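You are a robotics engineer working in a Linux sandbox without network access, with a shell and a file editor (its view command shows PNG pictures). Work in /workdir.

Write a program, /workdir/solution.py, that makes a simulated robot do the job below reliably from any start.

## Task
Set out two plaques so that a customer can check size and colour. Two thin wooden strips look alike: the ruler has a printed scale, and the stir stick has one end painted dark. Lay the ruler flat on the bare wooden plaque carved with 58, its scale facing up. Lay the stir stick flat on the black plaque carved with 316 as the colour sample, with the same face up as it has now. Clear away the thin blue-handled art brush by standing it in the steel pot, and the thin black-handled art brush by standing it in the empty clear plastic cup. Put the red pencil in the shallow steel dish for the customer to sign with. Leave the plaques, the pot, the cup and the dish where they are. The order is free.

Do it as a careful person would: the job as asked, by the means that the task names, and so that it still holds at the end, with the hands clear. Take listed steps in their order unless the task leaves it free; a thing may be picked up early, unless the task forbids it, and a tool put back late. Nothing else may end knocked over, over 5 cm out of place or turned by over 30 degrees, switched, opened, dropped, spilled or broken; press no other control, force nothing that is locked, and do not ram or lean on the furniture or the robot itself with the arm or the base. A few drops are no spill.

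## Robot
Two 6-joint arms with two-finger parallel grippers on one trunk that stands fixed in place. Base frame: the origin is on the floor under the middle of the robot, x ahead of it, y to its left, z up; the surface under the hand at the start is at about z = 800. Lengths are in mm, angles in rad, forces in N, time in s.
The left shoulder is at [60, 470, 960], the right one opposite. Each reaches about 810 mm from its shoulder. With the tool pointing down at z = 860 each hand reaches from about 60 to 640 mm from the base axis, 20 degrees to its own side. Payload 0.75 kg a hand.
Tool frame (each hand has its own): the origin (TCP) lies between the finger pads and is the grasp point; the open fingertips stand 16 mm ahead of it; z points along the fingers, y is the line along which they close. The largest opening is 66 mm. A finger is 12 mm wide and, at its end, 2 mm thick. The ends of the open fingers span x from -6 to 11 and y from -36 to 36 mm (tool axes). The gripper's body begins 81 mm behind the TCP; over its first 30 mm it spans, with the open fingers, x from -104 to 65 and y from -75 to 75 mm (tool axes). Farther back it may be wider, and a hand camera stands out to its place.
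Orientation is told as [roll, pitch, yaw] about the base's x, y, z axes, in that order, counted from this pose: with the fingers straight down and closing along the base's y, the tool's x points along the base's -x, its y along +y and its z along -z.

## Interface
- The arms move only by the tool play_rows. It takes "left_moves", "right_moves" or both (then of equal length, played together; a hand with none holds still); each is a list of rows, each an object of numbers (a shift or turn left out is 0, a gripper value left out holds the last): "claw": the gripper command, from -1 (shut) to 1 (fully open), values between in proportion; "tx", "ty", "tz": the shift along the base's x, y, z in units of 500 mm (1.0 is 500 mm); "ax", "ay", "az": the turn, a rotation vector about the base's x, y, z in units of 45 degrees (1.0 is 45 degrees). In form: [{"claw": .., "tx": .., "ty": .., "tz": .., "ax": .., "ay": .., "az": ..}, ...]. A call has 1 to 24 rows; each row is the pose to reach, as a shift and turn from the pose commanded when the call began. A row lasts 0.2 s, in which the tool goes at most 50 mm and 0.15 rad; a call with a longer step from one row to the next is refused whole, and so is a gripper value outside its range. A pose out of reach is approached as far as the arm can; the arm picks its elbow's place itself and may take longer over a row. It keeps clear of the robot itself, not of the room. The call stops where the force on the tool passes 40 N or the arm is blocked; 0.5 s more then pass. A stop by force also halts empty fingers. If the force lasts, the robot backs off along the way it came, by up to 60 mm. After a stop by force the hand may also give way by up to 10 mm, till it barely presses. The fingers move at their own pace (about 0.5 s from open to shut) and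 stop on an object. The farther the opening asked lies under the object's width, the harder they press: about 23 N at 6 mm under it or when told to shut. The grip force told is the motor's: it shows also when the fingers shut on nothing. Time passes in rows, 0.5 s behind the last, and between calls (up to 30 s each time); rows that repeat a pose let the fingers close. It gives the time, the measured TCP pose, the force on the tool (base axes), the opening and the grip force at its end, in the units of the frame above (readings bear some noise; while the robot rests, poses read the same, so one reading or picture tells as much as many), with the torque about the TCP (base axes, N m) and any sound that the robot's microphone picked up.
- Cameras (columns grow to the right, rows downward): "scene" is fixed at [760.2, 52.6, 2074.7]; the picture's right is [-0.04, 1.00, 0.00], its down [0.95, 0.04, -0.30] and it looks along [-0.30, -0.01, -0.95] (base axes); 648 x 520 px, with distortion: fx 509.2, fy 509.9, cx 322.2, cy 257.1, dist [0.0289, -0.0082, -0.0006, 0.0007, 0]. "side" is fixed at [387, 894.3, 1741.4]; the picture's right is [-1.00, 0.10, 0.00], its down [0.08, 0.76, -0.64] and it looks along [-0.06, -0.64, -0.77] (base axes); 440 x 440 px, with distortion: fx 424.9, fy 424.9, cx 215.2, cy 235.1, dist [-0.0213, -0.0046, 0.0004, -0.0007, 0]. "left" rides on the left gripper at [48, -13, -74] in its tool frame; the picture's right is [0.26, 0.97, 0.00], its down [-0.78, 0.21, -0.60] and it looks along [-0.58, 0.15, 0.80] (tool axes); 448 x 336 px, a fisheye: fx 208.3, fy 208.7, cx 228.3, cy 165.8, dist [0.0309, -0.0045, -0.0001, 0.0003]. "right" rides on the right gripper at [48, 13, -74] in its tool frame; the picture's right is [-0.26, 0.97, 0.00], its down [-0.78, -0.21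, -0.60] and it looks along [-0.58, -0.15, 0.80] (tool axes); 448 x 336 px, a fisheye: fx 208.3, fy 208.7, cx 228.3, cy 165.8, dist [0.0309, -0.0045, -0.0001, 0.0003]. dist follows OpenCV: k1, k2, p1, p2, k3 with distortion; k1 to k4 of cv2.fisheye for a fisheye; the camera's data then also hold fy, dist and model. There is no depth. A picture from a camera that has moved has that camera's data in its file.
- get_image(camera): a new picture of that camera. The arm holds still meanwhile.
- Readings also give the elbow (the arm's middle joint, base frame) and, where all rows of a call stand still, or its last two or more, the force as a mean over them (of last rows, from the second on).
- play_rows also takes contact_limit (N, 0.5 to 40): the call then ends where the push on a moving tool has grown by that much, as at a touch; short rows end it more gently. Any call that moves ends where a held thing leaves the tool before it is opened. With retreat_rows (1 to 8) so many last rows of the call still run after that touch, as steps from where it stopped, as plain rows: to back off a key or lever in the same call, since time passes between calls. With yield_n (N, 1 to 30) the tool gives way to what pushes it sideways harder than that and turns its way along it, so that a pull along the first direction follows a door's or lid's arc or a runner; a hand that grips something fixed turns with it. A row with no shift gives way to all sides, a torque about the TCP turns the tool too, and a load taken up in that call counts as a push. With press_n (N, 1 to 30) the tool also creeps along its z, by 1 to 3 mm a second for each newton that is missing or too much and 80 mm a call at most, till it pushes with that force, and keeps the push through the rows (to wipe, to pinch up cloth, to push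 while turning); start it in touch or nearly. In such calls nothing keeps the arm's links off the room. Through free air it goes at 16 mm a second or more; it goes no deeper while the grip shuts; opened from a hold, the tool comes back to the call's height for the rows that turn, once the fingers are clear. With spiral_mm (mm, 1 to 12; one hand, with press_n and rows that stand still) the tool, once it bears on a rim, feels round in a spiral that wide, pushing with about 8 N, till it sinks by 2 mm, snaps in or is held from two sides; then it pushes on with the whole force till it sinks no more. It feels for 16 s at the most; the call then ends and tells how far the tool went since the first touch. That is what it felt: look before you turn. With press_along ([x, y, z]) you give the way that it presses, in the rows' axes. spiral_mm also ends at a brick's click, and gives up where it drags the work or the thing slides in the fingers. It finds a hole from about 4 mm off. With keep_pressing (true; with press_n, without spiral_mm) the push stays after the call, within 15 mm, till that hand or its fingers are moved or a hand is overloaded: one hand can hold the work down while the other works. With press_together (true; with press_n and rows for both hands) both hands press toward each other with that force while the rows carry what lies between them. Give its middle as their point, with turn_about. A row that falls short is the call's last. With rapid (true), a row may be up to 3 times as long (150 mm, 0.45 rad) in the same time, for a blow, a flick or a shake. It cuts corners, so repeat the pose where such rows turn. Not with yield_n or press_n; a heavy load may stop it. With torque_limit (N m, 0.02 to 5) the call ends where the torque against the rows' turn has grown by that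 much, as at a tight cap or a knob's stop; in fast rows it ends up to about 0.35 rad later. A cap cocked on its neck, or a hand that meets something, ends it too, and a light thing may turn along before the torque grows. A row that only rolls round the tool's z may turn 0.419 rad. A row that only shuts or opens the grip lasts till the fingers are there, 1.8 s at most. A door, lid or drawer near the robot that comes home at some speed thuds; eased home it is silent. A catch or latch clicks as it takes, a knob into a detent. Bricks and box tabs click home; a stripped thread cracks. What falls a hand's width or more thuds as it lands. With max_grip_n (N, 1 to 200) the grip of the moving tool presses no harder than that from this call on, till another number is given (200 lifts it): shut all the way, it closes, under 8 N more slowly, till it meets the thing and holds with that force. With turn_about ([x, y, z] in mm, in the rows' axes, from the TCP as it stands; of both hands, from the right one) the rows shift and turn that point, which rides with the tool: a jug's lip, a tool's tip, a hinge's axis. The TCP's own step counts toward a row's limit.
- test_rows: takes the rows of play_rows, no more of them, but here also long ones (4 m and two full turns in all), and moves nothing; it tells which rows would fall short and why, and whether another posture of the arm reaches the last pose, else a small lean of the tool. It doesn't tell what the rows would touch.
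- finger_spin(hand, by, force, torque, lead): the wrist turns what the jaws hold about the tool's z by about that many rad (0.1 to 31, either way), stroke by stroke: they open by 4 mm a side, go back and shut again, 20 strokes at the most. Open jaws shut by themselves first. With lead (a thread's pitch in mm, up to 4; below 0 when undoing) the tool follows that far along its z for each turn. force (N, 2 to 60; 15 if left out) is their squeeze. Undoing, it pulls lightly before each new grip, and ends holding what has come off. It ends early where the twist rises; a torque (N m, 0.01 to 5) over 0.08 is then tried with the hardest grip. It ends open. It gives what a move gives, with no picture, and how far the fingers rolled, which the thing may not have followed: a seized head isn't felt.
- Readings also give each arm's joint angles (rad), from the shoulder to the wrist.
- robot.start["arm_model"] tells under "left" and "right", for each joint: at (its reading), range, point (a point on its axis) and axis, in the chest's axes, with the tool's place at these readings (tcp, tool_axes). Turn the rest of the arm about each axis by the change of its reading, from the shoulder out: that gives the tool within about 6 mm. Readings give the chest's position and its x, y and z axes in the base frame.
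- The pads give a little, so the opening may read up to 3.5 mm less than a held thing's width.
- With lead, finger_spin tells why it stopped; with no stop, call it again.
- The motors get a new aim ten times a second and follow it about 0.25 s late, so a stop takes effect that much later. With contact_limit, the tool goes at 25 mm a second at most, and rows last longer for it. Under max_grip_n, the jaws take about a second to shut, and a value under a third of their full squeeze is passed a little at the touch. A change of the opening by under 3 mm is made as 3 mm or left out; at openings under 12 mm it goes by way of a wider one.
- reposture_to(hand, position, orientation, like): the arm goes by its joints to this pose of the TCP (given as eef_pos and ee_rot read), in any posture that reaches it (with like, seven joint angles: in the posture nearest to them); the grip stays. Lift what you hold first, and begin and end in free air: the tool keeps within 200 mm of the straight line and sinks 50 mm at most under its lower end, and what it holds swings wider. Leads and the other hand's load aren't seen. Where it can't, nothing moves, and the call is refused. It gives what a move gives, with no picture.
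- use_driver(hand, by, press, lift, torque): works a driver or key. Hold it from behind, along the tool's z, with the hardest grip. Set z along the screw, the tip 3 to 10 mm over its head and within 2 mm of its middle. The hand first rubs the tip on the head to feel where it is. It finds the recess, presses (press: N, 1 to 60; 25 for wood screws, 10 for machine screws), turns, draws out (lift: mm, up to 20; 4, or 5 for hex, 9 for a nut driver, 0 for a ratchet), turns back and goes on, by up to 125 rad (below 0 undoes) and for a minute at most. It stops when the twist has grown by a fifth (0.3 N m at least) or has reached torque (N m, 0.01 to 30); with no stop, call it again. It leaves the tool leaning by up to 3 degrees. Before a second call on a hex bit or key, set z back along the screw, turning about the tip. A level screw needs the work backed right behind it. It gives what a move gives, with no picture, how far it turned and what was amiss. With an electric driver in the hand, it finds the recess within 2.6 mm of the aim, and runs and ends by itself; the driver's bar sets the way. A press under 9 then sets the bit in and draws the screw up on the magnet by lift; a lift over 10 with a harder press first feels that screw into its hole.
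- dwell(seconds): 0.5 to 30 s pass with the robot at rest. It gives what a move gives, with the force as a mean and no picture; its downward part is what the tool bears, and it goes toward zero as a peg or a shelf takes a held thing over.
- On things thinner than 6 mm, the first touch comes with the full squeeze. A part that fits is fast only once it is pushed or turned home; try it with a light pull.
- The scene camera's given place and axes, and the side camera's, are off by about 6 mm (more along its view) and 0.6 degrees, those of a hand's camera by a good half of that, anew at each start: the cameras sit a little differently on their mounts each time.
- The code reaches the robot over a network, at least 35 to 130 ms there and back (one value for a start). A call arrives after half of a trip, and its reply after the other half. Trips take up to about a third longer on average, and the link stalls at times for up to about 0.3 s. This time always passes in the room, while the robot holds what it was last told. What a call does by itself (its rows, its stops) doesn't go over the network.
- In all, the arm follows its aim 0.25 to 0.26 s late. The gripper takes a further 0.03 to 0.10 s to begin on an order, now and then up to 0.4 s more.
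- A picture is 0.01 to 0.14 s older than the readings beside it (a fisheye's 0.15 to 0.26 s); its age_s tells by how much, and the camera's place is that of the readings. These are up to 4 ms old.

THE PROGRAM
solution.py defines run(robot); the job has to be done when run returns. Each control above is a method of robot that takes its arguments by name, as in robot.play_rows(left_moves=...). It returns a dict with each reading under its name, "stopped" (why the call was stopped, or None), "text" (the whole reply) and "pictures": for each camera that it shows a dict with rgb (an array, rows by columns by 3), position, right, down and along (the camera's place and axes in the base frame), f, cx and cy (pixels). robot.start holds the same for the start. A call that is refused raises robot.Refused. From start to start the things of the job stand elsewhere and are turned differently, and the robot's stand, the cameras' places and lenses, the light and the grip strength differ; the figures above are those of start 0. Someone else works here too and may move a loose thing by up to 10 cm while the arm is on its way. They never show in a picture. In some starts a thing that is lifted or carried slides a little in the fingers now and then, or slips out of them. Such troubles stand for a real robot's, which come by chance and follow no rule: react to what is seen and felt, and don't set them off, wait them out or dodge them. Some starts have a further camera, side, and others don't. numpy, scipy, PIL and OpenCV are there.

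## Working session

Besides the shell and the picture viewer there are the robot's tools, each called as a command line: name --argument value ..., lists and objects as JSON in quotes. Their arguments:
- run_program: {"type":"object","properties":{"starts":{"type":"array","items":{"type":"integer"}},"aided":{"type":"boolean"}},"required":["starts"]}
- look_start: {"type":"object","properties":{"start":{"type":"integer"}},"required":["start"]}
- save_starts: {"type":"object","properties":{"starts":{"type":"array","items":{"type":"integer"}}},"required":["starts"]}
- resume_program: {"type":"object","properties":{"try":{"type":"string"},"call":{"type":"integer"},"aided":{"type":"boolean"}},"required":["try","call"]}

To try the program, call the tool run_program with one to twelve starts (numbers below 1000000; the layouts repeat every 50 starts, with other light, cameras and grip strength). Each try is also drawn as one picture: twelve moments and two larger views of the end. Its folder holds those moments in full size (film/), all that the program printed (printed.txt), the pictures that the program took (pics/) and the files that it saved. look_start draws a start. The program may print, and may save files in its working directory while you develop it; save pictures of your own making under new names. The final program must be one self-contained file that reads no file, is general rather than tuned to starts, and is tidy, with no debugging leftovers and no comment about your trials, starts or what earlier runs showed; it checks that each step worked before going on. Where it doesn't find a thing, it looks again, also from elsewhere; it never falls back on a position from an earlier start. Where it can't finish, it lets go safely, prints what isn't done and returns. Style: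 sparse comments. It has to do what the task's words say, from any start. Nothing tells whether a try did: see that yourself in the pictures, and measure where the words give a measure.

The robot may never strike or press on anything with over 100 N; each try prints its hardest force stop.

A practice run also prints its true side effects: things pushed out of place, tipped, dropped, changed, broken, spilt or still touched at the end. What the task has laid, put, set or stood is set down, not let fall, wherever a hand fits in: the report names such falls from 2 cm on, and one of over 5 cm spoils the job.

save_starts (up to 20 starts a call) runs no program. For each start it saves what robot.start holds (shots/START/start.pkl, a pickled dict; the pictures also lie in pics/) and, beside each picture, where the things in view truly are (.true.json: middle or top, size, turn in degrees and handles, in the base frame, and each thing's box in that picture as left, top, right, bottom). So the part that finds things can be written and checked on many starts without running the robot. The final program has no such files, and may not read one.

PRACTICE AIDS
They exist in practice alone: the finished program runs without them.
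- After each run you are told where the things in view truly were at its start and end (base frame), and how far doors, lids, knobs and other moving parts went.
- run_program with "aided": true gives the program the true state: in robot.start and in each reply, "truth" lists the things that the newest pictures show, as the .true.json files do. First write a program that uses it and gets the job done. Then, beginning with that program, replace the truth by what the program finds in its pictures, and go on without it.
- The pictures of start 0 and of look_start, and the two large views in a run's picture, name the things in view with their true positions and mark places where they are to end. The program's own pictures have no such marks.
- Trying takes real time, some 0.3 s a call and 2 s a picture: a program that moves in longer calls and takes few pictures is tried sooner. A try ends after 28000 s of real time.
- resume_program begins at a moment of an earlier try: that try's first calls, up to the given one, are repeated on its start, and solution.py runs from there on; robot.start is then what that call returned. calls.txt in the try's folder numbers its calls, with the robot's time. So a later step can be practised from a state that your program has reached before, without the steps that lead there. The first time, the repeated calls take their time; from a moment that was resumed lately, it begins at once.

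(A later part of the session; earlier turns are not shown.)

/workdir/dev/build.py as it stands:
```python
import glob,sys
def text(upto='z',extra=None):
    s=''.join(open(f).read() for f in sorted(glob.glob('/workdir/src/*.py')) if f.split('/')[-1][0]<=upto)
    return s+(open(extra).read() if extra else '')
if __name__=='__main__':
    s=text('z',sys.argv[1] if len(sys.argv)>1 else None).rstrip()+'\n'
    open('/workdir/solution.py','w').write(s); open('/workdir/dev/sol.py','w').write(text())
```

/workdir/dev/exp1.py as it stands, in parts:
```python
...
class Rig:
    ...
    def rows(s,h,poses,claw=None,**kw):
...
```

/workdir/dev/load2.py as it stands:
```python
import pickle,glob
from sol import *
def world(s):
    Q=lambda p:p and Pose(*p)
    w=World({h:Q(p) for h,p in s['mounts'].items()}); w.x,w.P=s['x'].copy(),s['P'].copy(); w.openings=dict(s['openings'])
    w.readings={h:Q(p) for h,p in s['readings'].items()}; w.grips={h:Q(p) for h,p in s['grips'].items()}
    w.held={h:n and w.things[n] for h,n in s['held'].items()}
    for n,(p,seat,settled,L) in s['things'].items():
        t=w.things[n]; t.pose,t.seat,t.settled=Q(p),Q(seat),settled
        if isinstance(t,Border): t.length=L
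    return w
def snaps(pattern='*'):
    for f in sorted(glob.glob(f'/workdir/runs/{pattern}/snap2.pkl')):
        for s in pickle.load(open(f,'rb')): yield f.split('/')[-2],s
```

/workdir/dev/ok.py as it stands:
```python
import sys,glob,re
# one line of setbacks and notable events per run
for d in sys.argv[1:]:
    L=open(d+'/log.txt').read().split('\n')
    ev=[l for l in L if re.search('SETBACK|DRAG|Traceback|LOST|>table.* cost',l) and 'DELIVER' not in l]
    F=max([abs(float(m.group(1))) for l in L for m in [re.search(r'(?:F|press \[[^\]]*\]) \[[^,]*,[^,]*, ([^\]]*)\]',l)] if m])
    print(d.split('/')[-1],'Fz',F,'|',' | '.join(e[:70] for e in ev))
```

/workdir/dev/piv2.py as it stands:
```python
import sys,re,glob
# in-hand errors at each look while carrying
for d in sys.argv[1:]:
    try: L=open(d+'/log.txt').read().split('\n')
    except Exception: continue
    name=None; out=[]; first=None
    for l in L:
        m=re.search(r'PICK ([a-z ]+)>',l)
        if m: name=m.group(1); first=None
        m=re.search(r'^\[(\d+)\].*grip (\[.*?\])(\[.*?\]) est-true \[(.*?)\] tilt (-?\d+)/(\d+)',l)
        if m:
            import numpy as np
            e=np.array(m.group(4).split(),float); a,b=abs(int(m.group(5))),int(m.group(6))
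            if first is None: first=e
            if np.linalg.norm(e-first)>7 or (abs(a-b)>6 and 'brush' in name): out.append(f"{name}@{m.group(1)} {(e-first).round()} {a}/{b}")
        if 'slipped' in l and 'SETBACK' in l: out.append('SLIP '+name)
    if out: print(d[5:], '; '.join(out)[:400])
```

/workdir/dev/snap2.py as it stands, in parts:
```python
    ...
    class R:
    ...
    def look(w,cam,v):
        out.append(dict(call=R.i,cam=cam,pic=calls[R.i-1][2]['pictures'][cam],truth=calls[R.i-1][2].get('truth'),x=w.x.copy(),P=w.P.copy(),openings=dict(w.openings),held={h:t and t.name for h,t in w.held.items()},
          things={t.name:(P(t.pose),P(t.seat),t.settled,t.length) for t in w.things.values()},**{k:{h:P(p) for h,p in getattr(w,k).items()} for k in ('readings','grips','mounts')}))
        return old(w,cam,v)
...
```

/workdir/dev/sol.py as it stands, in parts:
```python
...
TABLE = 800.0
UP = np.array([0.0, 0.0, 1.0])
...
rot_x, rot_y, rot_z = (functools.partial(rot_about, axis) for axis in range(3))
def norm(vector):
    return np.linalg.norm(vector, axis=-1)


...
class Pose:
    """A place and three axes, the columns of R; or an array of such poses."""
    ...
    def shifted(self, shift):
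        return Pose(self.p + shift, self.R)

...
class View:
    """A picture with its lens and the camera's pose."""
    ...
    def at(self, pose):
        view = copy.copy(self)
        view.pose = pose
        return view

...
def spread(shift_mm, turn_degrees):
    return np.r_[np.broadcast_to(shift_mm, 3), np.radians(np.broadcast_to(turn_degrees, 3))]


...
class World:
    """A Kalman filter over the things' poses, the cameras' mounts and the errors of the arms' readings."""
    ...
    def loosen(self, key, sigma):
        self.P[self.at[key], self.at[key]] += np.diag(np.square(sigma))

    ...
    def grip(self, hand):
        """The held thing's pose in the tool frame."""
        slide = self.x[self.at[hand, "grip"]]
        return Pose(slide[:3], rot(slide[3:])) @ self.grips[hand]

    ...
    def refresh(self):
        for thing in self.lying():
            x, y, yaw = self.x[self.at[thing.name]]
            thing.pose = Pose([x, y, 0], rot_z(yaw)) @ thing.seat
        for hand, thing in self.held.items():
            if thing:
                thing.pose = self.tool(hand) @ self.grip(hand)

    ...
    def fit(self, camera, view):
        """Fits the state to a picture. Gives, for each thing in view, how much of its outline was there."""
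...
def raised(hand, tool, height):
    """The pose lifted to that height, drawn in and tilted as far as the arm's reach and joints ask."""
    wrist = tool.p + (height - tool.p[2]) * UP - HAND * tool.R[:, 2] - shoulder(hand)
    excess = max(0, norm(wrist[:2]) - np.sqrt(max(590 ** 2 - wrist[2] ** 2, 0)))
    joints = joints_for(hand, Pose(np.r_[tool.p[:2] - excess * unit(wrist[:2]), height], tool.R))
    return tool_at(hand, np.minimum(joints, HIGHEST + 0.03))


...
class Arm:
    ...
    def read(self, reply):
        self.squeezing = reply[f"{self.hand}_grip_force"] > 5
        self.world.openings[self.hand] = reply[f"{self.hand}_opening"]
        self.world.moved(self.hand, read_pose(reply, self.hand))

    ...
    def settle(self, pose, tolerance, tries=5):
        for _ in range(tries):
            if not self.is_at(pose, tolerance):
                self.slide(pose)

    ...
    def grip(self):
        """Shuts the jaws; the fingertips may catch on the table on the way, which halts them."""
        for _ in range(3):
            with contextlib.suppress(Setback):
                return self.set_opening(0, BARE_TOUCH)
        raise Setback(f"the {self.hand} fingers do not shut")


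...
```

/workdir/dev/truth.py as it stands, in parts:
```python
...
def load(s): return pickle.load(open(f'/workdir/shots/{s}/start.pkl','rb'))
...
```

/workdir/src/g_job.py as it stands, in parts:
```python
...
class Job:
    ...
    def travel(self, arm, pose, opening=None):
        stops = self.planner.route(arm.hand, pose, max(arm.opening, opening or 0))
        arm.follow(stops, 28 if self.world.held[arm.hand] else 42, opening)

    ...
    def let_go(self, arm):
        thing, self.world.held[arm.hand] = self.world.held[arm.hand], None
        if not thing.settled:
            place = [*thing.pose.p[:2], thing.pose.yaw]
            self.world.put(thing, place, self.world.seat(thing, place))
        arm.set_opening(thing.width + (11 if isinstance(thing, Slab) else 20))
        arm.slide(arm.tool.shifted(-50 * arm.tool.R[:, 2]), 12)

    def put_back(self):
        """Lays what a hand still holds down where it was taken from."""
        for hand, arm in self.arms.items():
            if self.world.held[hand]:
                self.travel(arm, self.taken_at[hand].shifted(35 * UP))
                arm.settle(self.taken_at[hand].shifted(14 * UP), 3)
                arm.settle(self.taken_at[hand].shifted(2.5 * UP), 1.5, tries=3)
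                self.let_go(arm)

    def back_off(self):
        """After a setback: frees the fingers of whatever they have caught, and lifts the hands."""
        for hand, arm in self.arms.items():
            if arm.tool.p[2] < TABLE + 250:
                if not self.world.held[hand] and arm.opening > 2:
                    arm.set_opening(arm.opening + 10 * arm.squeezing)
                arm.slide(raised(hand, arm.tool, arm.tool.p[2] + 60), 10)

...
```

```bash
cd /workdir; python - <<'E'
import re
p='src/g_job.py'; s=open(p).read()
old=s[s.index('    def put_back(self):'):s.index('    def back_off(self):')]
new='''    def put_back(self):
        """Lays what a hand still holds down where it was taken from, by a high way, as it may dangle."""
        for hand, arm in self.arms.items():
            if self.world.held[hand]:
                place = self.taken_at[hand]
                for pose in (raised(hand, arm.tool, TABLE + 290), raised(hand, place, TABLE + 290), place.shifted(35 * UP)):
                    self.travel(arm, pose)
                arm.settle(place.shifted(14 * UP), 3)
                arm.settle(place.shifted(2.5 * UP), 1.5, tries=3)
                self.let_go(arm)

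'''
open(p,'w').write(s.replace(old,new))
E
cd dev; python build.py trace.py
```

```text
(no output)
```

run_program --starts '[52,59,60,63,64,65,66,67]' --aided true

```text
start 52: the program ran to its end; ended at 242 s after 167 calls; force stops 0; side effects: none; picture: runs/016_start52/film.png
truly, at the start (base frame, mm): ruler middle [470.0, -370.0, 801.0], turned -90.0 degrees; bare plaque middle [604.0, -397.0, 809.0], turned 95.0 degrees; stir stick middle [470.0, 140.0, 802.0], turned -90.0 degrees; black plaque middle [610.0, 111.0, 809.0], turned -90.0 degrees; art brush middle [386.0, 316.0, 805.0], turned 80.0 degrees; brush pot middle [500.0, -110.0, 852.0], turned -90.0 degrees; art brush middle [383.0, -545.0, 805.0], turned 105.0 degrees; mixing cup middle [347.0, -189.0, 843.0], turned -9.0 degrees; pencil middle [395.0, -30.0, 804.0], turned -58.0 degrees; steel parts dish middle [439.0, 521.0, 820.0], turned -95.0 degrees; right table drawer middle [511.0, -255.0, 701.0], slid to 0.0 (shut 0.0, open 320.0)
truly, at the end (base frame, mm): ruler middle [604.0, -391.0, 821.0], turned -85.0 degrees; bare plaque middle [604.0, -397.0, 809.0], turned 95.0 degrees; stir stick middle [603.0, 131.0, 821.0], turned -90.0 degrees; black plaque middle [610.0, 111.0, 809.0], turned -90.0 degrees; art brush middle [526.0, -116.0, 899.0], turned -13.0 degrees; brush pot middle [500.0, -110.0, 852.0], turned -90.0 degrees; art brush middle [307.0, -182.0, 890.0], turned 168.0 degrees; mixing cup middle [348.0, -189.0, 843.0], turned -9.0 degrees; pencil middle [402.0, 518.0, 833.0], turned 1.0 degrees; steel parts dish middle [439.0, 521.0, 820.0], turned -95.0 degrees
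truly, parts that move: right table drawer slides from 0 (shut) to 320 (open) mm: 0 at the start, 0 to 0 on the way, 0 at the end; middle table drawer slides from 0 (shut) to 320 (open) mm: 0 at the start, 0 to 0 on the way, 0 at the end

start 59: the program ran to its end; ended at 249 s after 152 calls; force stops 0; side effects: none; picture: runs/016_start59/film.png
truly, at the start (base frame, mm): ruler middle [517.0, -290.0, 801.0], turned -105.0 degrees; bare plaque middle [711.0, -324.0, 809.0], turned -86.0 degrees; stir stick middle [470.0, 190.0, 802.0], turned -90.0 degrees; black plaque middle [610.0, 161.0, 809.0], turned -90.0 degrees; art brush middle [386.0, 299.0, 805.0], turned 116.0 degrees; brush pot middle [478.0, -22.0, 852.0], turned -164.0 degrees; art brush middle [348.0, -350.0, 805.0], turned 123.0 degrees; mixing cup middle [383.0, -170.0, 843.0], turned -57.0 degrees; pencil middle [323.0, 96.0, 804.0], turned 75.0 degrees; steel parts dish middle [383.0, 523.0, 820.0], turned 106.0 degrees
truly, at the end (base frame, mm): ruler middle [701.0, -325.0, 822.0], turned -86.0 degrees; bare plaque middle [711.0, -324.0, 809.0], turned -86.0 degrees; stir stick middle [602.0, 179.0, 821.0], turned 90.0 degrees; black plaque middle [610.0, 161.0, 809.0], turned -90.0 degrees; art brush middle [504.0, -26.0, 899.0], turned -13.0 degrees; brush pot middle [478.0, -22.0, 852.0], turned -164.0 degrees; art brush middle [342.0, -163.0, 890.0], turned 173.0 degrees; mixing cup middle [383.0, -170.0, 843.0], turned -57.0 degrees; pencil middle [363.0, 556.0, 834.0], turned 120.0 degrees; steel parts dish middle [383.0, 523.0, 820.0], turned 106.0 degrees
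truly, parts that move: right table drawer slides from 0 (shut) to 320 (open) mm: 0 at the start, 0 to 0 on the way, 0 at the end; middle table drawer slides from 0 (shut) to 320 (open) mm: 0 at the start, 0 to 0 on the way, 0 at the end
Trying again: the blue brush has shifted in the fingers.

start 60: the program ran to its end; ended at 184 s after 124 calls; force stops 0; side effects: none; picture: runs/016_start60/film.png
truly, at the start (base frame, mm): ruler middle [420.0, -320.0, 801.0], turned -90.0 degrees; bare plaque middle [539.0, -408.0, 809.0], turned 88.0 degrees; stir stick middle [420.0, 190.0, 802.0], turned -90.0 degrees; black plaque middle [560.0, 161.0, 809.0], turned -90.0 degrees; art brush middle [338.0, 251.0, 805.0], turned -86.0 degrees; brush pot middle [434.0, -42.0, 852.0], turned 13.0 degrees; art brush middle [373.0, -335.0, 805.0], turned -81.0 degrees; mixing cup middle [282.0, -110.0, 843.0], turned 163.0 degrees; pencil middle [276.0, 138.0, 804.0], turned -92.0 degrees; steel parts dish middle [374.0, 500.0, 820.0], turned 135.0 degrees
truly, at the end (base frame, mm): ruler middle [539.0, -415.0, 821.0], turned -92.0 degrees; bare plaque middle [539.0, -408.0, 809.0], turned 88.0 degrees; stir stick middle [551.0, 161.0, 821.0], turned -90.0 degrees; black plaque middle [560.0, 161.0, 809.0], turned -90.0 degrees; art brush middle [434.0, -69.0, 899.0], turned -87.0 degrees; brush pot middle [434.0, -42.0, 852.0], turned 13.0 degrees; art brush middle [299.0, -147.0, 890.0], turned -65.0 degrees; mixing cup middle [282.0, -110.0, 843.0], turned 163.0 degrees; pencil middle [344.0, 518.0, 833.0], turned -30.0 degrees; steel parts dish middle [374.0, 500.0, 820.0], turned 135.0 degrees

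start 63: the program ran to its end; ended at 222 s after 156 calls; force stops 0; side effects: none; picture: runs/016_start63/film.png
truly, at the start (base frame, mm): ruler middle [420.0, -420.0, 801.0], turned -90.0 degrees; bare plaque middle [624.0, -457.0, 809.0], turned -96.0 degrees; stir stick middle [420.0, 90.0, 802.0], turned -90.0 degrees; black plaque middle [560.0, 60.0, 809.0], turned -90.0 degrees; art brush middle [356.0, 114.0, 805.0], turned 100.0 degrees; brush pot middle [471.0, -209.0, 852.0], turned -117.0 degrees; art brush middle [304.0, -413.0, 805.0], turned -67.0 degrees; mixing cup middle [315.0, -234.0, 843.0], turned 99.0 degrees; pencil middle [273.0, -71.0, 804.0], turned 83.0 degrees; steel parts dish middle [480.0, 412.0, 820.0], turned 175.0 degrees
truly, at the end (base frame, mm): ruler middle [623.0, -457.0, 822.0], turned -96.0 degrees; bare plaque middle [624.0, -457.0, 809.0], turned -96.0 degrees; stir stick middle [551.0, 79.0, 821.0], turned -90.0 degrees; black plaque middle [560.0, 61.0, 809.0], turned -90.0 degrees; art brush middle [482.0, -233.0, 899.0], turned -64.0 degrees; brush pot middle [471.0, -209.0, 852.0], turned -117.0 degrees; art brush middle [317.0, -274.0, 891.0], turned -90.0 degrees; mixing cup middle [315.0, -232.0, 843.0], turned 99.0 degrees; pencil middle [456.0, 435.0, 833.0], turned 136.0 degrees; steel parts dish middle [480.0, 412.0, 820.0], turned 175.0 degrees

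start 64: the program ran to its end; ended at 189 s after 125 calls; force stops 0; side effects: none; picture: runs/016_start64/film.png
truly, at the start (base frame, mm): ruler middle [420.0, -320.0, 801.0], turned -90.0 degrees; bare plaque middle [554.0, -323.0, 809.0], turned 100.0 degrees; stir stick middle [379.0, 218.0, 802.0], turned 93.0 degrees; black plaque middle [554.0, 133.0, 809.0], turned -91.0 degrees; art brush middle [340.0, 280.0, 805.0], turned -90.0 degrees; brush pot middle [378.0, -18.0, 852.0], turned 176.0 degrees; art brush middle [339.0, -382.0, 805.0], turned 112.0 degrees; mixing cup middle [307.0, -158.0, 843.0], turned -59.0 degrees; pencil middle [302.0, 170.0, 804.0], turned -78.0 degrees; steel parts dish middle [468.0, 468.0, 820.0], turned 172.0 degrees
truly, at the end (base frame, mm): ruler middle [552.0, -322.0, 821.0], turned -80.0 degrees; bare plaque middle [554.0, -323.0, 809.0], turned 100.0 degrees; stir stick middle [543.0, 127.0, 821.0], turned -91.0 degrees; black plaque middle [554.0, 133.0, 809.0], turned -91.0 degrees; art brush middle [370.0, -43.0, 899.0], turned -107.0 degrees; brush pot middle [378.0, -18.0, 852.0], turned 176.0 degrees; art brush middle [296.0, -119.0, 891.0], turned 106.0 degrees; mixing cup middle [307.0, -158.0, 843.0], turned -59.0 degrees; pencil middle [437.0, 487.0, 833.0], turned -32.0 degrees; steel parts dish middle [468.0, 468.0, 820.0], turned 172.0 degrees

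start 65: the program ran to its end; ended at 194 s after 127 calls; force stops 1, the hardest at 40 N; side effects: none; picture: runs/016_start65/film.png
truly, at the start (base frame, mm): ruler middle [445.0, -435.0, 801.0], turned -83.0 degrees; bare plaque middle [560.0, -400.0, 809.0], turned -90.0 degrees; stir stick middle [420.0, 90.0, 802.0], turned -90.0 degrees; black plaque middle [560.0, 61.0, 809.0], turned -90.0 degrees; art brush middle [319.0, 258.0, 805.0], turned 0.0 degrees; brush pot middle [422.0, -127.0, 852.0], turned 79.0 degrees; art brush middle [320.0, -408.0, 805.0], turned 64.0 degrees; mixing cup middle [289.0, -210.0, 843.0], turned 36.0 degrees; pencil middle [334.0, 23.0, 804.0], turned -69.0 degrees; steel parts dish middle [472.0, 500.0, 820.0], turned 111.0 degrees
truly, at the end (base frame, mm): ruler middle [559.0, -399.0, 821.0], turned -90.0 degrees; bare plaque middle [560.0, -400.0, 809.0], turned -90.0 degrees; stir stick middle [550.0, 92.0, 821.0], turned -90.0 degrees; black plaque middle [560.0, 61.0, 809.0], turned -90.0 degrees; art brush middle [444.0, -141.0, 899.0], turned -28.0 degrees; brush pot middle [422.0, -127.0, 852.0], turned 79.0 degrees; art brush middle [250.0, -199.0, 890.0], turned 165.0 degrees; mixing cup middle [290.0, -210.0, 843.0], turned 36.0 degrees; pencil middle [434.0, 499.0, 833.0], turned 0.0 degrees; steel parts dish middle [472.0, 500.0, 820.0], turned 111.0 degrees

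start 66: the program ran to its end; ended at 211 s after 142 calls; force stops 0; side effects: none; picture: runs/016_start66/film.png
truly, at the start (base frame, mm): ruler middle [377.0, -378.0, 801.0], turned -90.0 degrees; bare plaque middle [514.0, -384.0, 809.0], turned 94.0 degrees; stir stick middle [392.0, 126.0, 802.0], turned 95.0 degrees; black plaque middle [510.0, 110.0, 809.0], turned -90.0 degrees; art brush middle [222.0, 259.0, 805.0], turned 89.0 degrees; brush pot middle [400.0, -110.0, 852.0], turned -90.0 degrees; art brush middle [302.0, -449.0, 805.0], turned 106.0 degrees; mixing cup middle [264.0, -130.0, 843.0], turned 129.0 degrees; pencil middle [265.0, 38.0, 804.0], turned -139.0 degrees; steel parts dish middle [310.0, 477.0, 820.0], turned -83.0 degrees
truly, at the end (base frame, mm): ruler middle [514.0, -380.0, 821.0], turned -87.0 degrees; bare plaque middle [514.0, -384.0, 809.0], turned 94.0 degrees; stir stick middle [513.0, 120.0, 821.0], turned 90.0 degrees; black plaque middle [510.0, 110.0, 809.0], turned -90.0 degrees; art brush middle [400.0, -137.0, 899.0], turned -90.0 degrees; brush pot middle [400.0, -110.0, 852.0], turned -90.0 degrees; art brush middle [287.0, -164.0, 891.0], turned -60.0 degrees; mixing cup middle [264.0, -130.0, 843.0], turned 129.0 degrees; pencil middle [278.0, 496.0, 833.0], turned -30.0 degrees; steel parts dish middle [310.0, 477.0, 820.0], turned -83.0 degrees

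start 67: the program ran to its end; ended at 200 s after 124 calls; force stops 0; side effects: none; picture: runs/016_start67/film.png
truly, at the start (base frame, mm): ruler middle [445.0, -355.0, 801.0], turned -92.0 degrees; bare plaque middle [645.0, -325.0, 809.0], turned -96.0 degrees; stir stick middle [438.0, 200.0, 802.0], turned -93.0 degrees; black plaque middle [560.0, 161.0, 809.0], turned -90.0 degrees; art brush middle [326.0, 322.0, 805.0], turned 94.0 degrees; brush pot middle [434.0, -49.0, 852.0], turned 82.0 degrees; art brush middle [376.0, -480.0, 805.0], turned 89.0 degrees; mixing cup middle [277.0, -150.0, 843.0], turned -6.0 degrees; pencil middle [350.0, 90.0, 804.0], turned 62.0 degrees; steel parts dish middle [476.0, 554.0, 820.0], turned 175.0 degrees
truly, at the end (base frame, mm): ruler middle [645.0, -321.0, 821.0], turned -97.0 degrees; bare plaque middle [645.0, -325.0, 809.0], turned -97.0 degrees; stir stick middle [551.0, 156.0, 821.0], turned -90.0 degrees; black plaque middle [560.0, 161.0, 809.0], turned -90.0 degrees; art brush middle [459.0, -59.0, 899.0], turned -19.0 degrees; brush pot middle [434.0, -49.0, 852.0], turned 82.0 degrees; art brush middle [237.0, -147.0, 890.0], turned 176.0 degrees; mixing cup middle [278.0, -150.0, 843.0], turned -6.0 degrees; pencil middle [455.0, 586.0, 833.0], turned 120.0 degrees; steel parts dish middle [476.0, 554.0, 820.0], turned 175.0 degrees
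```

```bash
cd /workdir; export OMP_NUM_THREADS=1; python dev/ok.py runs/016_*; python dev/piv2.py runs/016_*; python dev/piv3.py runs/016_*; grep -h "grip" runs/016_*/log.txt | grep -E "bluebru:[0-9]+/[0-9]+ .*tilt [56]|blackbr:[0-9]+/[0-9]+ .*tilt [56]" | sed -E 's/look (left|right) all:[0-9/]+ //; s/(barepla|blackpl|nearedg|sideedg|cup|pot|dish):[0-9/]+ ?//g; s/d[lr] \[[^]]*\]\[[^]]*\]//' | cut -c1-170;  awk '/PICK blue brush/{f=1} f{print; n++} n>26{exit}' runs/016_start59/log.txt | tail -15| cut -c1-240
```

```text
016_start52 Fz 16.6 | [96] PICK blue brush>table left cost 12 spot -12 pitch 0 flip 0 goal [
016_start59 Fz 17.3 | [94] SETBACK the blue brush has shifted in the fingers
016_start60 Fz 18.6 | 
016_start63 Fz 18.0 | [81] PICK blue brush>table left cost 13 spot -12 pitch 0 flip 0 goal [
016_start64 Fz 17.7 | 
016_start65 Fz 17.6 | [83] SETBACK the left arm did not finish a move (stopped in row 1 (lef
016_start66 Fz 19.5 | 
016_start67 Fz 17.5 | 
016_start52 ruler@21 [  1. -11.  -3.] 0/0; blue brush@130 [0. 0. 0.] 1/9; black brush@153 [0. 0. 0.] 0/8
016_start59 blue brush@94 [-6.  1. -4.] 61/67; black brush@139 [0. 0. 0.] 0/15
016_start63 blue brush@120 [0. 0. 0.] 0/10; black brush@146 [-0. -3.  6.] 54/55; black brush@149 [ 0. -4.  6.] 54/55
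016_start64 blue brush@87 [0. 0. 0.] 0/7; black brush@111 [0. 0. 0.] 0/9
016_start66 black brush@131 [ 3. -7.  5.] 54/54; black brush@134 [ 4. -7.  5.] 55/55
016_start67 ruler@19 [-0. -7. -4.] 0/14; black brush@111 [0. 0. 0.] 0/9
016_start59 penci@67 d[11.  1. -1.] o6.1>5.3; art b@96 d[12. 13. -5.] o7.8>7.8; art b@117 d[-11. -11.   4.] o8.0>8.0
016_start60 penci@61 d[ 1. -0.  1.] o6.2>5.6
[133] bluebru:11/11 e:3/3   grip [-2.1  0.  -0.2][0.1 0.1 0. ] est-true [ -2.5 -10.6  -0.9] tilt 61/61 yaw -16/-16.0
[136] bluebru:11/11 e:3/3   grip [-2.1  0.  -0.2][ 0.3 -0.   0.1] est-true [ -2.9 -10.5   0.5] tilt 62/62 yaw -15/-15.0
[156] blackbr:11/11 e:3/3   grip [-0.2 -0.   0.1][ 0.5 -0.1 -0. ] est-true [-8.9 -7.8  1.9] tilt 54/54 yaw 165/165.0
[160] blackbr:11/11 e:3/3   grip [-0.3 -0.   0.3][ 0.2 -0.2 -0. ] est-true [-8.7 -7.8  1.6] tilt 55/55 yaw 165/166.0
[94] bluebru:7/11 e:0/3   grip [-1.4  0.  -0.4][-0.8  0.4  0.1] est-true [-12.7  -3.4  -1.1] tilt 61/67 yaw -15/-14.0
[118] bluebru:11/11 e:3/3   grip [ 1.2  0.  -0. ][-0.2  0.1  0. ] est-true [-7.7 -4.2  1.3] tilt 61/61 yaw -16/-14.0
[121] bluebru:11/11 e:3/3   grip [1.1 0.  0. ][-0.2  0.1  0. ] est-true [-7.3 -5.4  1.8] tilt 62/62 yaw -14/-13.0
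[142] blackbr:11/11 e:3/3   grip [-0.5 -0.1  0.1][ 1.1 -0.  -0.1] est-true [-9.4 -3.1  0.9] tilt 54/56 yaw 164/165.0
[145] blackbr:11/11 e:3/3   grip [-0.5 -0.   0.3][ 0.9 -0.1 -0.1] est-true [-9.4 -3.3  1.2] tilt 54/56 yaw 166/166.0
[89] bluebru:11/11 e:3/3   grip [ 0.5  0.  -0.2][-0.6  0.3  0.1] est-true [-3.7 -7.4  0.5] tilt 62/62 yaw -91/-91.0
[92] bluebru:11/11 e:3/3 blackbr:9/9   grip [ 0.5  0.  -0.2][-0.6  0.4  0.1] est-true [-3.3 -8.   0.8] tilt 62/62 yaw -90/-89.0
[114] blackbr:10/11 e:2/3   grip [ 0.3 -0.  -0.1][0. 0. 0.] est-true [-1.3 -7.4 -0.4] tilt 54/54 yaw -61/-61.0
[117] blackbr:10/11 e:2/3   grip [ 0.3 -0.  -0.2][0.1 0.1 0. ] est-true [-1.7 -8.6 -0.6] tilt 55/55 yaw -60/-60.0
[123] bluebru:11/11 e:3/3 blackbr:11/11 e:3/3   grip [ 0.3 -0.  -0.2][0.3 0.1 0. ] est-true [ 0.5 -6.5  1.1] tilt 61/61 yaw -61/-62.0
[126] bluebru:11/11 e:3/3 blackbr:21/21 e:6/6   grip [ 0.4 -0.  -0.3][0.4 0.1 0. ] est-true [-0.1 -5.9  1.1] tilt 62/62 yaw -60/-61.0
[146] blackbr:13/13 e:3/3   grip [ 5.4 -0.  -0.1][ 0.4 -0.1 -0. ] est-true [-2.  -9.4  5.7] tilt 54/55 yaw -91/-91.0
[149] blackbr:13/13 e:3/3   grip [ 5.6 -0.  -0.1][ 0.6 -0.7 -0. ] est-true [-1.3 -9.7  5.5] tilt 54/55 yaw -90/-90.0
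[90] bluebru:11/11 e:3/3 blackbr:38/38 e:9/9   grip [ 1.   0.1 -0.2][-1.   0.3  0.1] est-true [ -3.3 -10.1   1. ] tilt 61/61 yaw -105/-106.0
[93] bluebru:11/11 e:3/3 blackbr:29/29 e:6/6   grip [ 1.   0.1 -0.2][-1.   0.4  0.2] est-true [ -4.5 -11.2   0.4] tilt 62/62 yaw -106/-106.0
[114] blackbr:10/11 e:2/3   grip [ 0.3 -0.1 -0.1][ 1.5  0.1 -0.1] est-true [-4.5 -8.4  0.4] tilt 54/55 yaw 104/105.0
[117] blackbr:11/11 e:3/3   grip [ 0.4 -0.1 -0.1][ 1.3  0.2 -0.1] est-true [-4.4 -8.2  0.4] tilt 55/55 yaw 105/107.0
[89] bluebru:14/14 e:6/6   grip [1.8 0.  0.1][-0.2 -0.2 -0. ] est-true [-6.6  1.7  0.6] tilt 61/62 yaw -32/-31.0
[93] bluebru:14/14 e:6/6   grip [1.8 0.  0. ][-0.2 -0.2 -0. ] est-true [-6.3  1.7  1.9] tilt 62/62 yaw -29/-29.0
[117] blackbr:10/10 e:3/3   grip [-0.  -0.   0.1][ 0.4 -0.1 -0. ] est-true [-8.   4.3  1.7] tilt 54/54 yaw 164/164.0
[120] blackbr:10/10 e:3/3   grip [-0.  -0.   0.3][ 0.6 -0.2  0. ] est-true [-9.3  4.2  0.3] tilt 55/54 yaw 165/166.0
[103] bluebru:11/11 e:3/3 blackbr:26/26 e:6/6   grip [-0.8  0.  -0.1][-0.2 -0.  -0. ] est-true [-4.4  8.   0.5] tilt 60/60 yaw -91/-89.0
[107] bluebru:11/11 e:3/3 blackbr:30/32 e:6/6   grip [-0.8  0.   0. ][-0.3 -0.1 -0. ] est-true [-5.1  9.   1. ] tilt 62/61 yaw -89/-88.0
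[131] blackbr:10/11 e:2/3   grip [ 0.4 -0.   0.1][ 0.4  0.  -0.1] est-true [-3.2  6.3  4.3] tilt 54/54 yaw -60/-60.0
[134] blackbr:9/11 e:1/3   grip [ 1.4 -0.   0.3][ 0.5 -0.1 -0. ] est-true [-2.1  6.3  4.5] tilt 55/55 yaw -60/-60.0
[89] bluebru:11/11 e:3/3   grip [-0.5  0.  -0.2][-1.   0.1  0. ] est-true [-2.6 -5.1  1.3] tilt 62/61 yaw -15/-14.0
[92] bluebru:10/11 e:3/3   grip [-0.6  0.  -0.3][-1.   0.2  0. ] est-true [-1.9 -5.2  2.6] tilt 62/62 yaw -14/-14.0
[114] blackbr:11/11 e:3/3   grip [-0.7 -0.   0.3][ 0.7 -0.2 -0. ] est-true [-5.6 -4.1  3.5] tilt 54/55 yaw 180/-180.0
[117] blackbr:11/11 e:3/3   grip [-0.7 -0.   0.6][ 0.8 -0.4 -0. ] est-true [-7.3 -4.3  2.1] tilt 54/55 yaw 180/-179.0
[90]  move l  [372. 307. 849.] err [-0.4 -0.4 -1.8] [0.2 0.4 0.2] F [0.7, 0.8, -10.5] o 8.0 t 142.9
[91] look left all:24/25 barepla:0/1 blackpl:3/3 bluebru:10/10 e:3/3 nearedg:11/11  dl [ 0.2  0.  -0.4][ 0.   0.  -0.1] grip [-1.4  0.1 -0.3][-1.   0.2  0.1] est-true [-7.  -4.3  3.3] tilt 1/7 yaw 115/116.0
[91] DELIVER blue brush>pot left cost 2 spot 18 pitch -1 flip 1 goal [ 28.9  -7.7 108.6]
[93]  move l  [ 512.  -37. 1051.] err [1.9 1.3 1.8] [-0.2  0.6  0.2] F [-12.6, 22.0, -4.1] o 7.8 t 153.2
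[94] look left all:69/73 barepla:37/37 blackpl:2/2 bluebru:7/11 e:0/3 pot:4/4 sideedg:19/19  dl [-0.3 -0.  -2.4][ 0.4  0.5 -0.2] grip [-1.4  0.  -0.4][-0.8  0.4  0.1] est-true [-12.7  -3.4  -1.1] tilt 61/67 yaw -15/-14.0
[94] SETBACK the blue brush has shifted in the fingers
[95]  move l  [ 513.  -35. 1090.] err [-0.6 -0.8  0.5] [ 0.1 -0.  -0.4] F [-14.6, 26.6, -8.7] o 7.8 t 154.8
[97]  move l  [ 372.  307. 1090.] err [ 1.9 -0.8  0.7] [-0.1 -0.1 -0.1] F [14.7, -7.7, 5.8] o 7.8 t 162.2
[98]  move l  [372. 307. 849.] err [-1.7  0.6  1.9] [ 0.  -0.   0.5] F [0.0, -0.7, 6.4] o 7.8 t 165.1
[99]  move l  [372. 307. 828.] err [1.  0.4 0.8] [ 0.1  0.1 -0.1] F [0.2, -1.2, 7.9] o 7.8 t 166.2
[100]  move l  [372. 307. 817.] err [ 0.2  0.9 -0.7] [ 0.   0.  -0.1] F [1.7, -0.5, 7.1] o 7.8 t 167.2
[100] SEAT blue brush 800.0 [0. 0. 0.]
[101]  jaws 28.8 -> 28.7 0.1 [370.8 307.  815.6] 
[102]  move l  [371. 308. 866.] err [ 0.7  0.5 -1.3] [ 0.2 -0.2  0. ] F [1.4, 0.7, -11.7] o 28.7 t 170.9
[103]  move l  [ 105.  225. 1100.] err [ 0.3 -1.3  0.1] [-0.1 -0.1 -0.3] F [1.9, -2.6, -8.0] o 65.7 t 173.7
```

```bash
cd /workdir/dev; export OMP_NUM_THREADS=1; (python snap2.py 016_start52 016_start59 016_start60 016_start63 015_start52 015_start60 &  python snap2.py 016_start64 016_start65 016_start66 016_start67 015_start59; wait) 2>&1 | grep -v Trying; cat > pert.py <<'E'
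import sys
from load2 import *
np.set_printoptions(linewidth=200,precision=1,suppress=True)
rng=np.random.default_rng(int(sys.argv[1])); rows=[]
for run,s in snaps('016*'):
    h=s['cam']
    if 'brush' not in (s['held'].get(h) or ''): continue
    w=world(s); t=w.held[h]
    if abs(t.pose.R[2,0])<.5: continue
    v=View(s['pic']); r=w.look(h,v); g0=w.grip(h); foot=g0.place([-112,0,4.4]); m,e=r[t.name],r[t.name,'ends']
    if e.found<1: continue
    rows.append((0,0,0,(m.found-e.found)/(m.expected-e.expected),e.found/e.expected,0,0))
    for k in range(5):
        w=world(s); t=w.held[h]; sl,pv=rng.uniform(-14,14),np.radians(rng.uniform(-32,32))*(k>0)
        c=np.array([3.5,0,11.6]); w.grips[h]=Pose(c,rot_y(pv))@Pose(-c+[sl,0,0],np.eye(3))@w.grips[h]; w.refresh(); x0=w.x[w.at[h,'grip']].copy()
        r=w.look(h,v); m,e=r[t.name],r[t.name,'ends']; d=w.x[w.at[h,'grip']]-x0
        err=w.grip(h).place([-112,0,4.4])-foot
        rows.append((sl,np.degrees(pv),norm(err),(m.found-e.found)/max(m.expected-e.expected,1e-3),e.found/e.expected if e.expected else np.nan,d[0],np.degrees(d[4])))
np.save(f'/tmp/pert{sys.argv[1]}.npy',rows)
E
cat > pert2.py <<'E'
import numpy as np,glob
np.set_printoptions(linewidth=200,precision=2,suppress=True)
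a=np.vstack([np.load(f) for f in glob.glob('/tmp/pert?.npy')]); base=a[a[:,0]==0]; p=a[a[:,0]!=0]
print('base sides',np.sort(base[:,3])[:8],'ends',np.sort(base[:,4])[:8])
for th in (.35,.6,.75,.85):
    ok=(p[:,3]>=th)&~(p[:,4]<.25)
    print(th,'accepted',ok.sum(),'of',len(p),'bad accepted (>18)',(ok&(p[:,2]>18)).sum(),'(>30)',(ok&(p[:,2]>30)).sum(),'| good rejected',(~ok&(p[:,2]<10)).sum(),'of',(p[:,2]<10).sum(), 'pure slides accepted',ok[p[:,1]==0].mean().round(2))
print(p[ok&(p[:,2]>18)][:25])
E
python pert.py 1 & python pert.py 2; wait; python pert2.py
```

```text
016_start64 45 125 125
016_start65 45 127 127
016_start66 48 142 142
016_start67 45 124 124
015_start59 50 149 149
016_start52 53 167 167
016_start59 51 152 152
016_start60 46 124 124
016_start63 53 156 156
Not done: the blue brush is not in its place at the pot.
015_start52 51 156 156
015_start60 51 146 146
base sides [0.88 0.88 1.   1.   1.   1.   1.   1.  ] ends [0.33 0.33 0.67 0.67 0.67 0.67 0.67 0.67]
0.35 accepted 229 of 320 bad accepted (>18) 73 (>30) 40 | good rejected 8 of 119 pure slides accepted 0.78
0.6 accepted 219 of 320 bad accepted (>18) 63 (>30) 30 | good rejected 8 of 119 pure slides accepted 0.78
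0.75 accepted 211 of 320 bad accepted (>18) 57 (>30) 25 | good rejected 8 of 119 pure slides accepted 0.78
0.85 accepted 204 of 320 bad accepted (>18) 51 (>30) 20 | good rejected 9 of 119 pure slides accepted 0.78
[[ -3.03 -20.02  21.62   1.     1.    -0.23  11.48]
 [-11.   -25.31  46.08   1.     0.6    9.1    6.6 ]
 [  5.03  22.35  19.49   1.     1.    -1.05 -14.68]
 [  0.64 -18.16  23.03   0.88   1.    -2.45   8.49]
 [ -2.6  -19.45  27.96   0.88   1.    -0.04   7.8 ]
 [-10.91 -28.32  42.27   0.88   1.     8.71  11.49]
 [ -5.08 -28.86  42.29   0.88   1.     3.09  11.54]
 [ -9.86 -18.57  23.39   0.88   1.     7.76   9.33]
 [  5.98 -19.67  21.14   0.88   1.    -8.41  10.9 ]
 [ -8.26 -15.5   18.31   1.     0.33   6.32   8.53]
 [  5.53 -26.44  24.48   1.     1.    -8.48  15.44]
 [  1.93  29.47  32.03   1.     1.     4.51 -16.54]
 [ -0.19  26.48  25.52   1.     1.     5.56 -16.35]
 [-10.87 -19.47  31.84   1.     0.33   8.9    6.61]
 [-11.54 -22.35  36.63   1.     0.5    9.29   7.91]
 [ -0.2  -16.41  21.16   1.     0.75  -1.91   7.58]
 [  3.3  -21.84  25.26   0.88   1.    -5.87  11.26]
 [ -6.8  -21.81  28.72   0.88   1.     4.34  10.21]
 [  6.67 -20.46  23.19   1.     0.33  -8.7   10.45]
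 [  4.37 -18.1   21.42   1.     0.33  -6.12   8.93]
 [ -4.23  22.2   26.94   0.88   0.67   9.05 -11.51]
 [ -1.05 -16.85  20.43   0.88   1.    -0.9    8.58]
 [ -9.37 -24.24  36.66   1.     1.     7.31   9.76]
 [  1.25 -12.14  27.98   1.     1.    -3.52  -0.55]
 [ -0.36  28.99  36.     1.     1.     5.74 -14.16]]
```

```bash
cd /workdir/dev; export OMP_NUM_THREADS=1; cat > pert.py <<'E'
import sys
from load2 import *
rng=np.random.default_rng(int(sys.argv[1])); rows=[]
World.SLIDE=spread([9,.05,float(sys.argv[3])],[1,float(sys.argv[2]),.1])
def wide(w,h,v):
    t=w.held[h]; part=w.at[h,'grip']; x0=w.x[part].copy(); w.loosen((h,'grip'),World.SLIDE); r=w.fit(h,v); m,e=r[t.name],r[t.name,'ends']; d=w.x[part]-x0
    return (m.found-e.found)/max(m.expected-e.expected,1e-3),e.found/e.expected if e.expected else np.nan,d[0],np.degrees(d[4])
for run,s in snaps('016*'):
    h=s['cam']
    if 'brush' not in (s['held'].get(h) or ''): continue
    w=world(s); t=w.held[h]
    if abs(t.pose.R[2,0])<.5 or (run,s['call'])==('016_start59',94): continue
    v=View(s['pic']); rows.append((0,0,*wide(w,h,v)))
    for k in range(4):
        w=world(s); t=w.held[h]; sl,pv=rng.uniform(-14,14),np.radians(rng.uniform(-35,35))*(k>0)
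        c=np.array([3.5,0,11.6]); w.grips[h]=Pose(c,rot_y(pv))@Pose(-c+[sl,0,0],np.eye(3))@w.grips[h]; w.refresh()
        rows.append((sl,np.degrees(pv),*wide(w,h,v)))
a=np.array(rows); np.set_printoptions(linewidth=200,precision=1,suppress=True)
b=a[a[:,0]==0]; print(sys.argv[2:],'base pivot',np.sort(b[:,5]),'\n slide',np.sort(b[:,4]))
p=a[(a[:,0]!=0)&(a[:,1]==0)]; print(' pure slides: pivot',np.sort(p[:,5]),'\n slide err',np.sort(p[:,0]+p[:,4]))
for lo,hi in((5,12),(12,20),(20,35)):
    p=a[(abs(a[:,1])>lo)&(abs(a[:,1])<hi)]; m=(p[:,2]>.8)&~(p[:,3]<.25); print(' ',lo,hi,'unmatched',(~m).sum(),'est',np.sort(-p[m,5]*np.sign(p[m,1])))
E
python pert.py 1 20 2 > /tmp/o1 & python pert.py 1 20 0.7 >/tmp/o2; wait; cat /tmp/o1 /tmp/o2
```

```text
['20', '2'] base pivot [-3.7 -3.5 -3.  -2.9 -2.5 -2.4 -2.2 -1.7 -1.6 -1.6 -1.5 -1.5 -1.  -1.  -0.2 -0.2 -0.1  0.   0.1  0.2  0.2  0.3  0.5  0.6  0.6  0.6  0.7  0.7  1.1  1.1  1.2  1.2] 
 slide [-2.8 -1.5 -0.2 -0.1 -0.1 -0.1 -0.1 -0.1 -0.1 -0.  -0.  -0.   0.   0.   0.   0.1  0.1  0.1  0.1  0.1  0.1  0.1  0.1  0.1  0.2  0.2  0.3  0.3  0.4  0.8  0.9  5. ]
 pure slides: pivot [-4.  -3.7 -3.1 -3.  -2.5 -2.3 -1.9 -1.7 -1.7 -1.5 -1.5 -1.3 -1.3 -1.  -0.9 -0.2  0.   0.1  0.1  0.2  0.2  0.3  0.3  0.5  0.6  0.7  0.8  0.8  1.   1.4  1.4  1.6] 
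 slide err [-2.8 -1.5 -0.2 -0.1 -0.1 -0.1 -0.1 -0.1 -0.  -0.  -0.   0.   0.   0.   0.1  0.1  0.1  0.1  0.1  0.1  0.1  0.1  0.2  0.2  0.3  0.3  0.4  0.5  0.9  4.4  4.9  5.8]
  5 12 unmatched 1 est [2.6 2.7 5.  5.  5.4 6.  6.4 6.7 6.8 7.7 7.8 8.  8.2 8.3 8.8 9.  9.1 9.3]
  12 20 unmatched 5 est [ 7.8  7.9  8.   9.9 10.7 11.5 12.5 12.9 13.2 13.3 14.4 14.5 14.6 14.7 15.4 15.7 19. ]
  20 35 unmatched 13 est [14.5 15.5 15.7 15.8 15.9 15.9 16.6 17.8 18.5 18.9 18.9 18.9 18.9 19.  19.3 20.1 20.4 21.2 21.6 23.5 25.4 26.2 26.2 28.8 30. ]
['20', '0.7'] base pivot [-4.3 -3.8 -3.6 -3.6 -2.6 -2.5 -2.4 -2.  -1.9 -1.8 -1.5 -1.3 -1.  -0.4 -0.3 -0.2 -0.2 -0.   0.1  0.2  0.3  0.3  0.5  0.6  0.6  0.7  0.7  0.7  0.9  0.9  1.   1. ] 
 slide [-2.9 -1.4 -0.1 -0.1 -0.1 -0.1 -0.1 -0.  -0.  -0.  -0.  -0.   0.   0.   0.1  0.1  0.1  0.1  0.1  0.1  0.2  0.2  0.2  0.2  0.3  0.3  0.4  0.4  0.6  0.8  0.9  5. ]
 pure slides: pivot [-5.2 -4.6 -3.4 -3.3 -2.6 -2.3 -2.2 -2.2 -2.2 -2.1 -2.1 -1.7 -1.3 -1.  -1.  -0.4 -0.3 -0.3 -0.1 -0.1  0.2  0.3  0.4  0.5  0.6  0.7  0.7  0.8  0.8  0.8  1.4  1.5] 
 slide err [-2.8 -1.2 -0.1 -0.1 -0.1 -0.1 -0.1 -0.  -0.  -0.  -0.   0.   0.   0.   0.1  0.1  0.1  0.1  0.1  0.2  0.2  0.3  0.3  0.3  0.3  0.4  0.4  0.7  0.9  4.3  5.   5.8]
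  5 12 unmatched 1 est [ 1.8  2.6  5.1  5.1  5.5  6.2  6.2  6.7  6.8  7.8  7.8  8.2  8.4  8.6  8.8  9.2  9.3 10.6]
  12 20 unmatched 5 est [ 7.4  7.5  8.3  9.4 11.2 11.6 12.5 12.7 13.4 14.1 14.4 14.8 15.  15.  16.1 16.4 19.8]
  20 35 unmatched 13 est [14.8 14.9 15.1 15.6 16.1 16.4 16.5 18.1 18.2 18.2 19.1 19.2 19.2 19.5 19.7 20.6 20.7 22.  22.6 23.8 26.  26.3 27.3 29.7 30.1]
```

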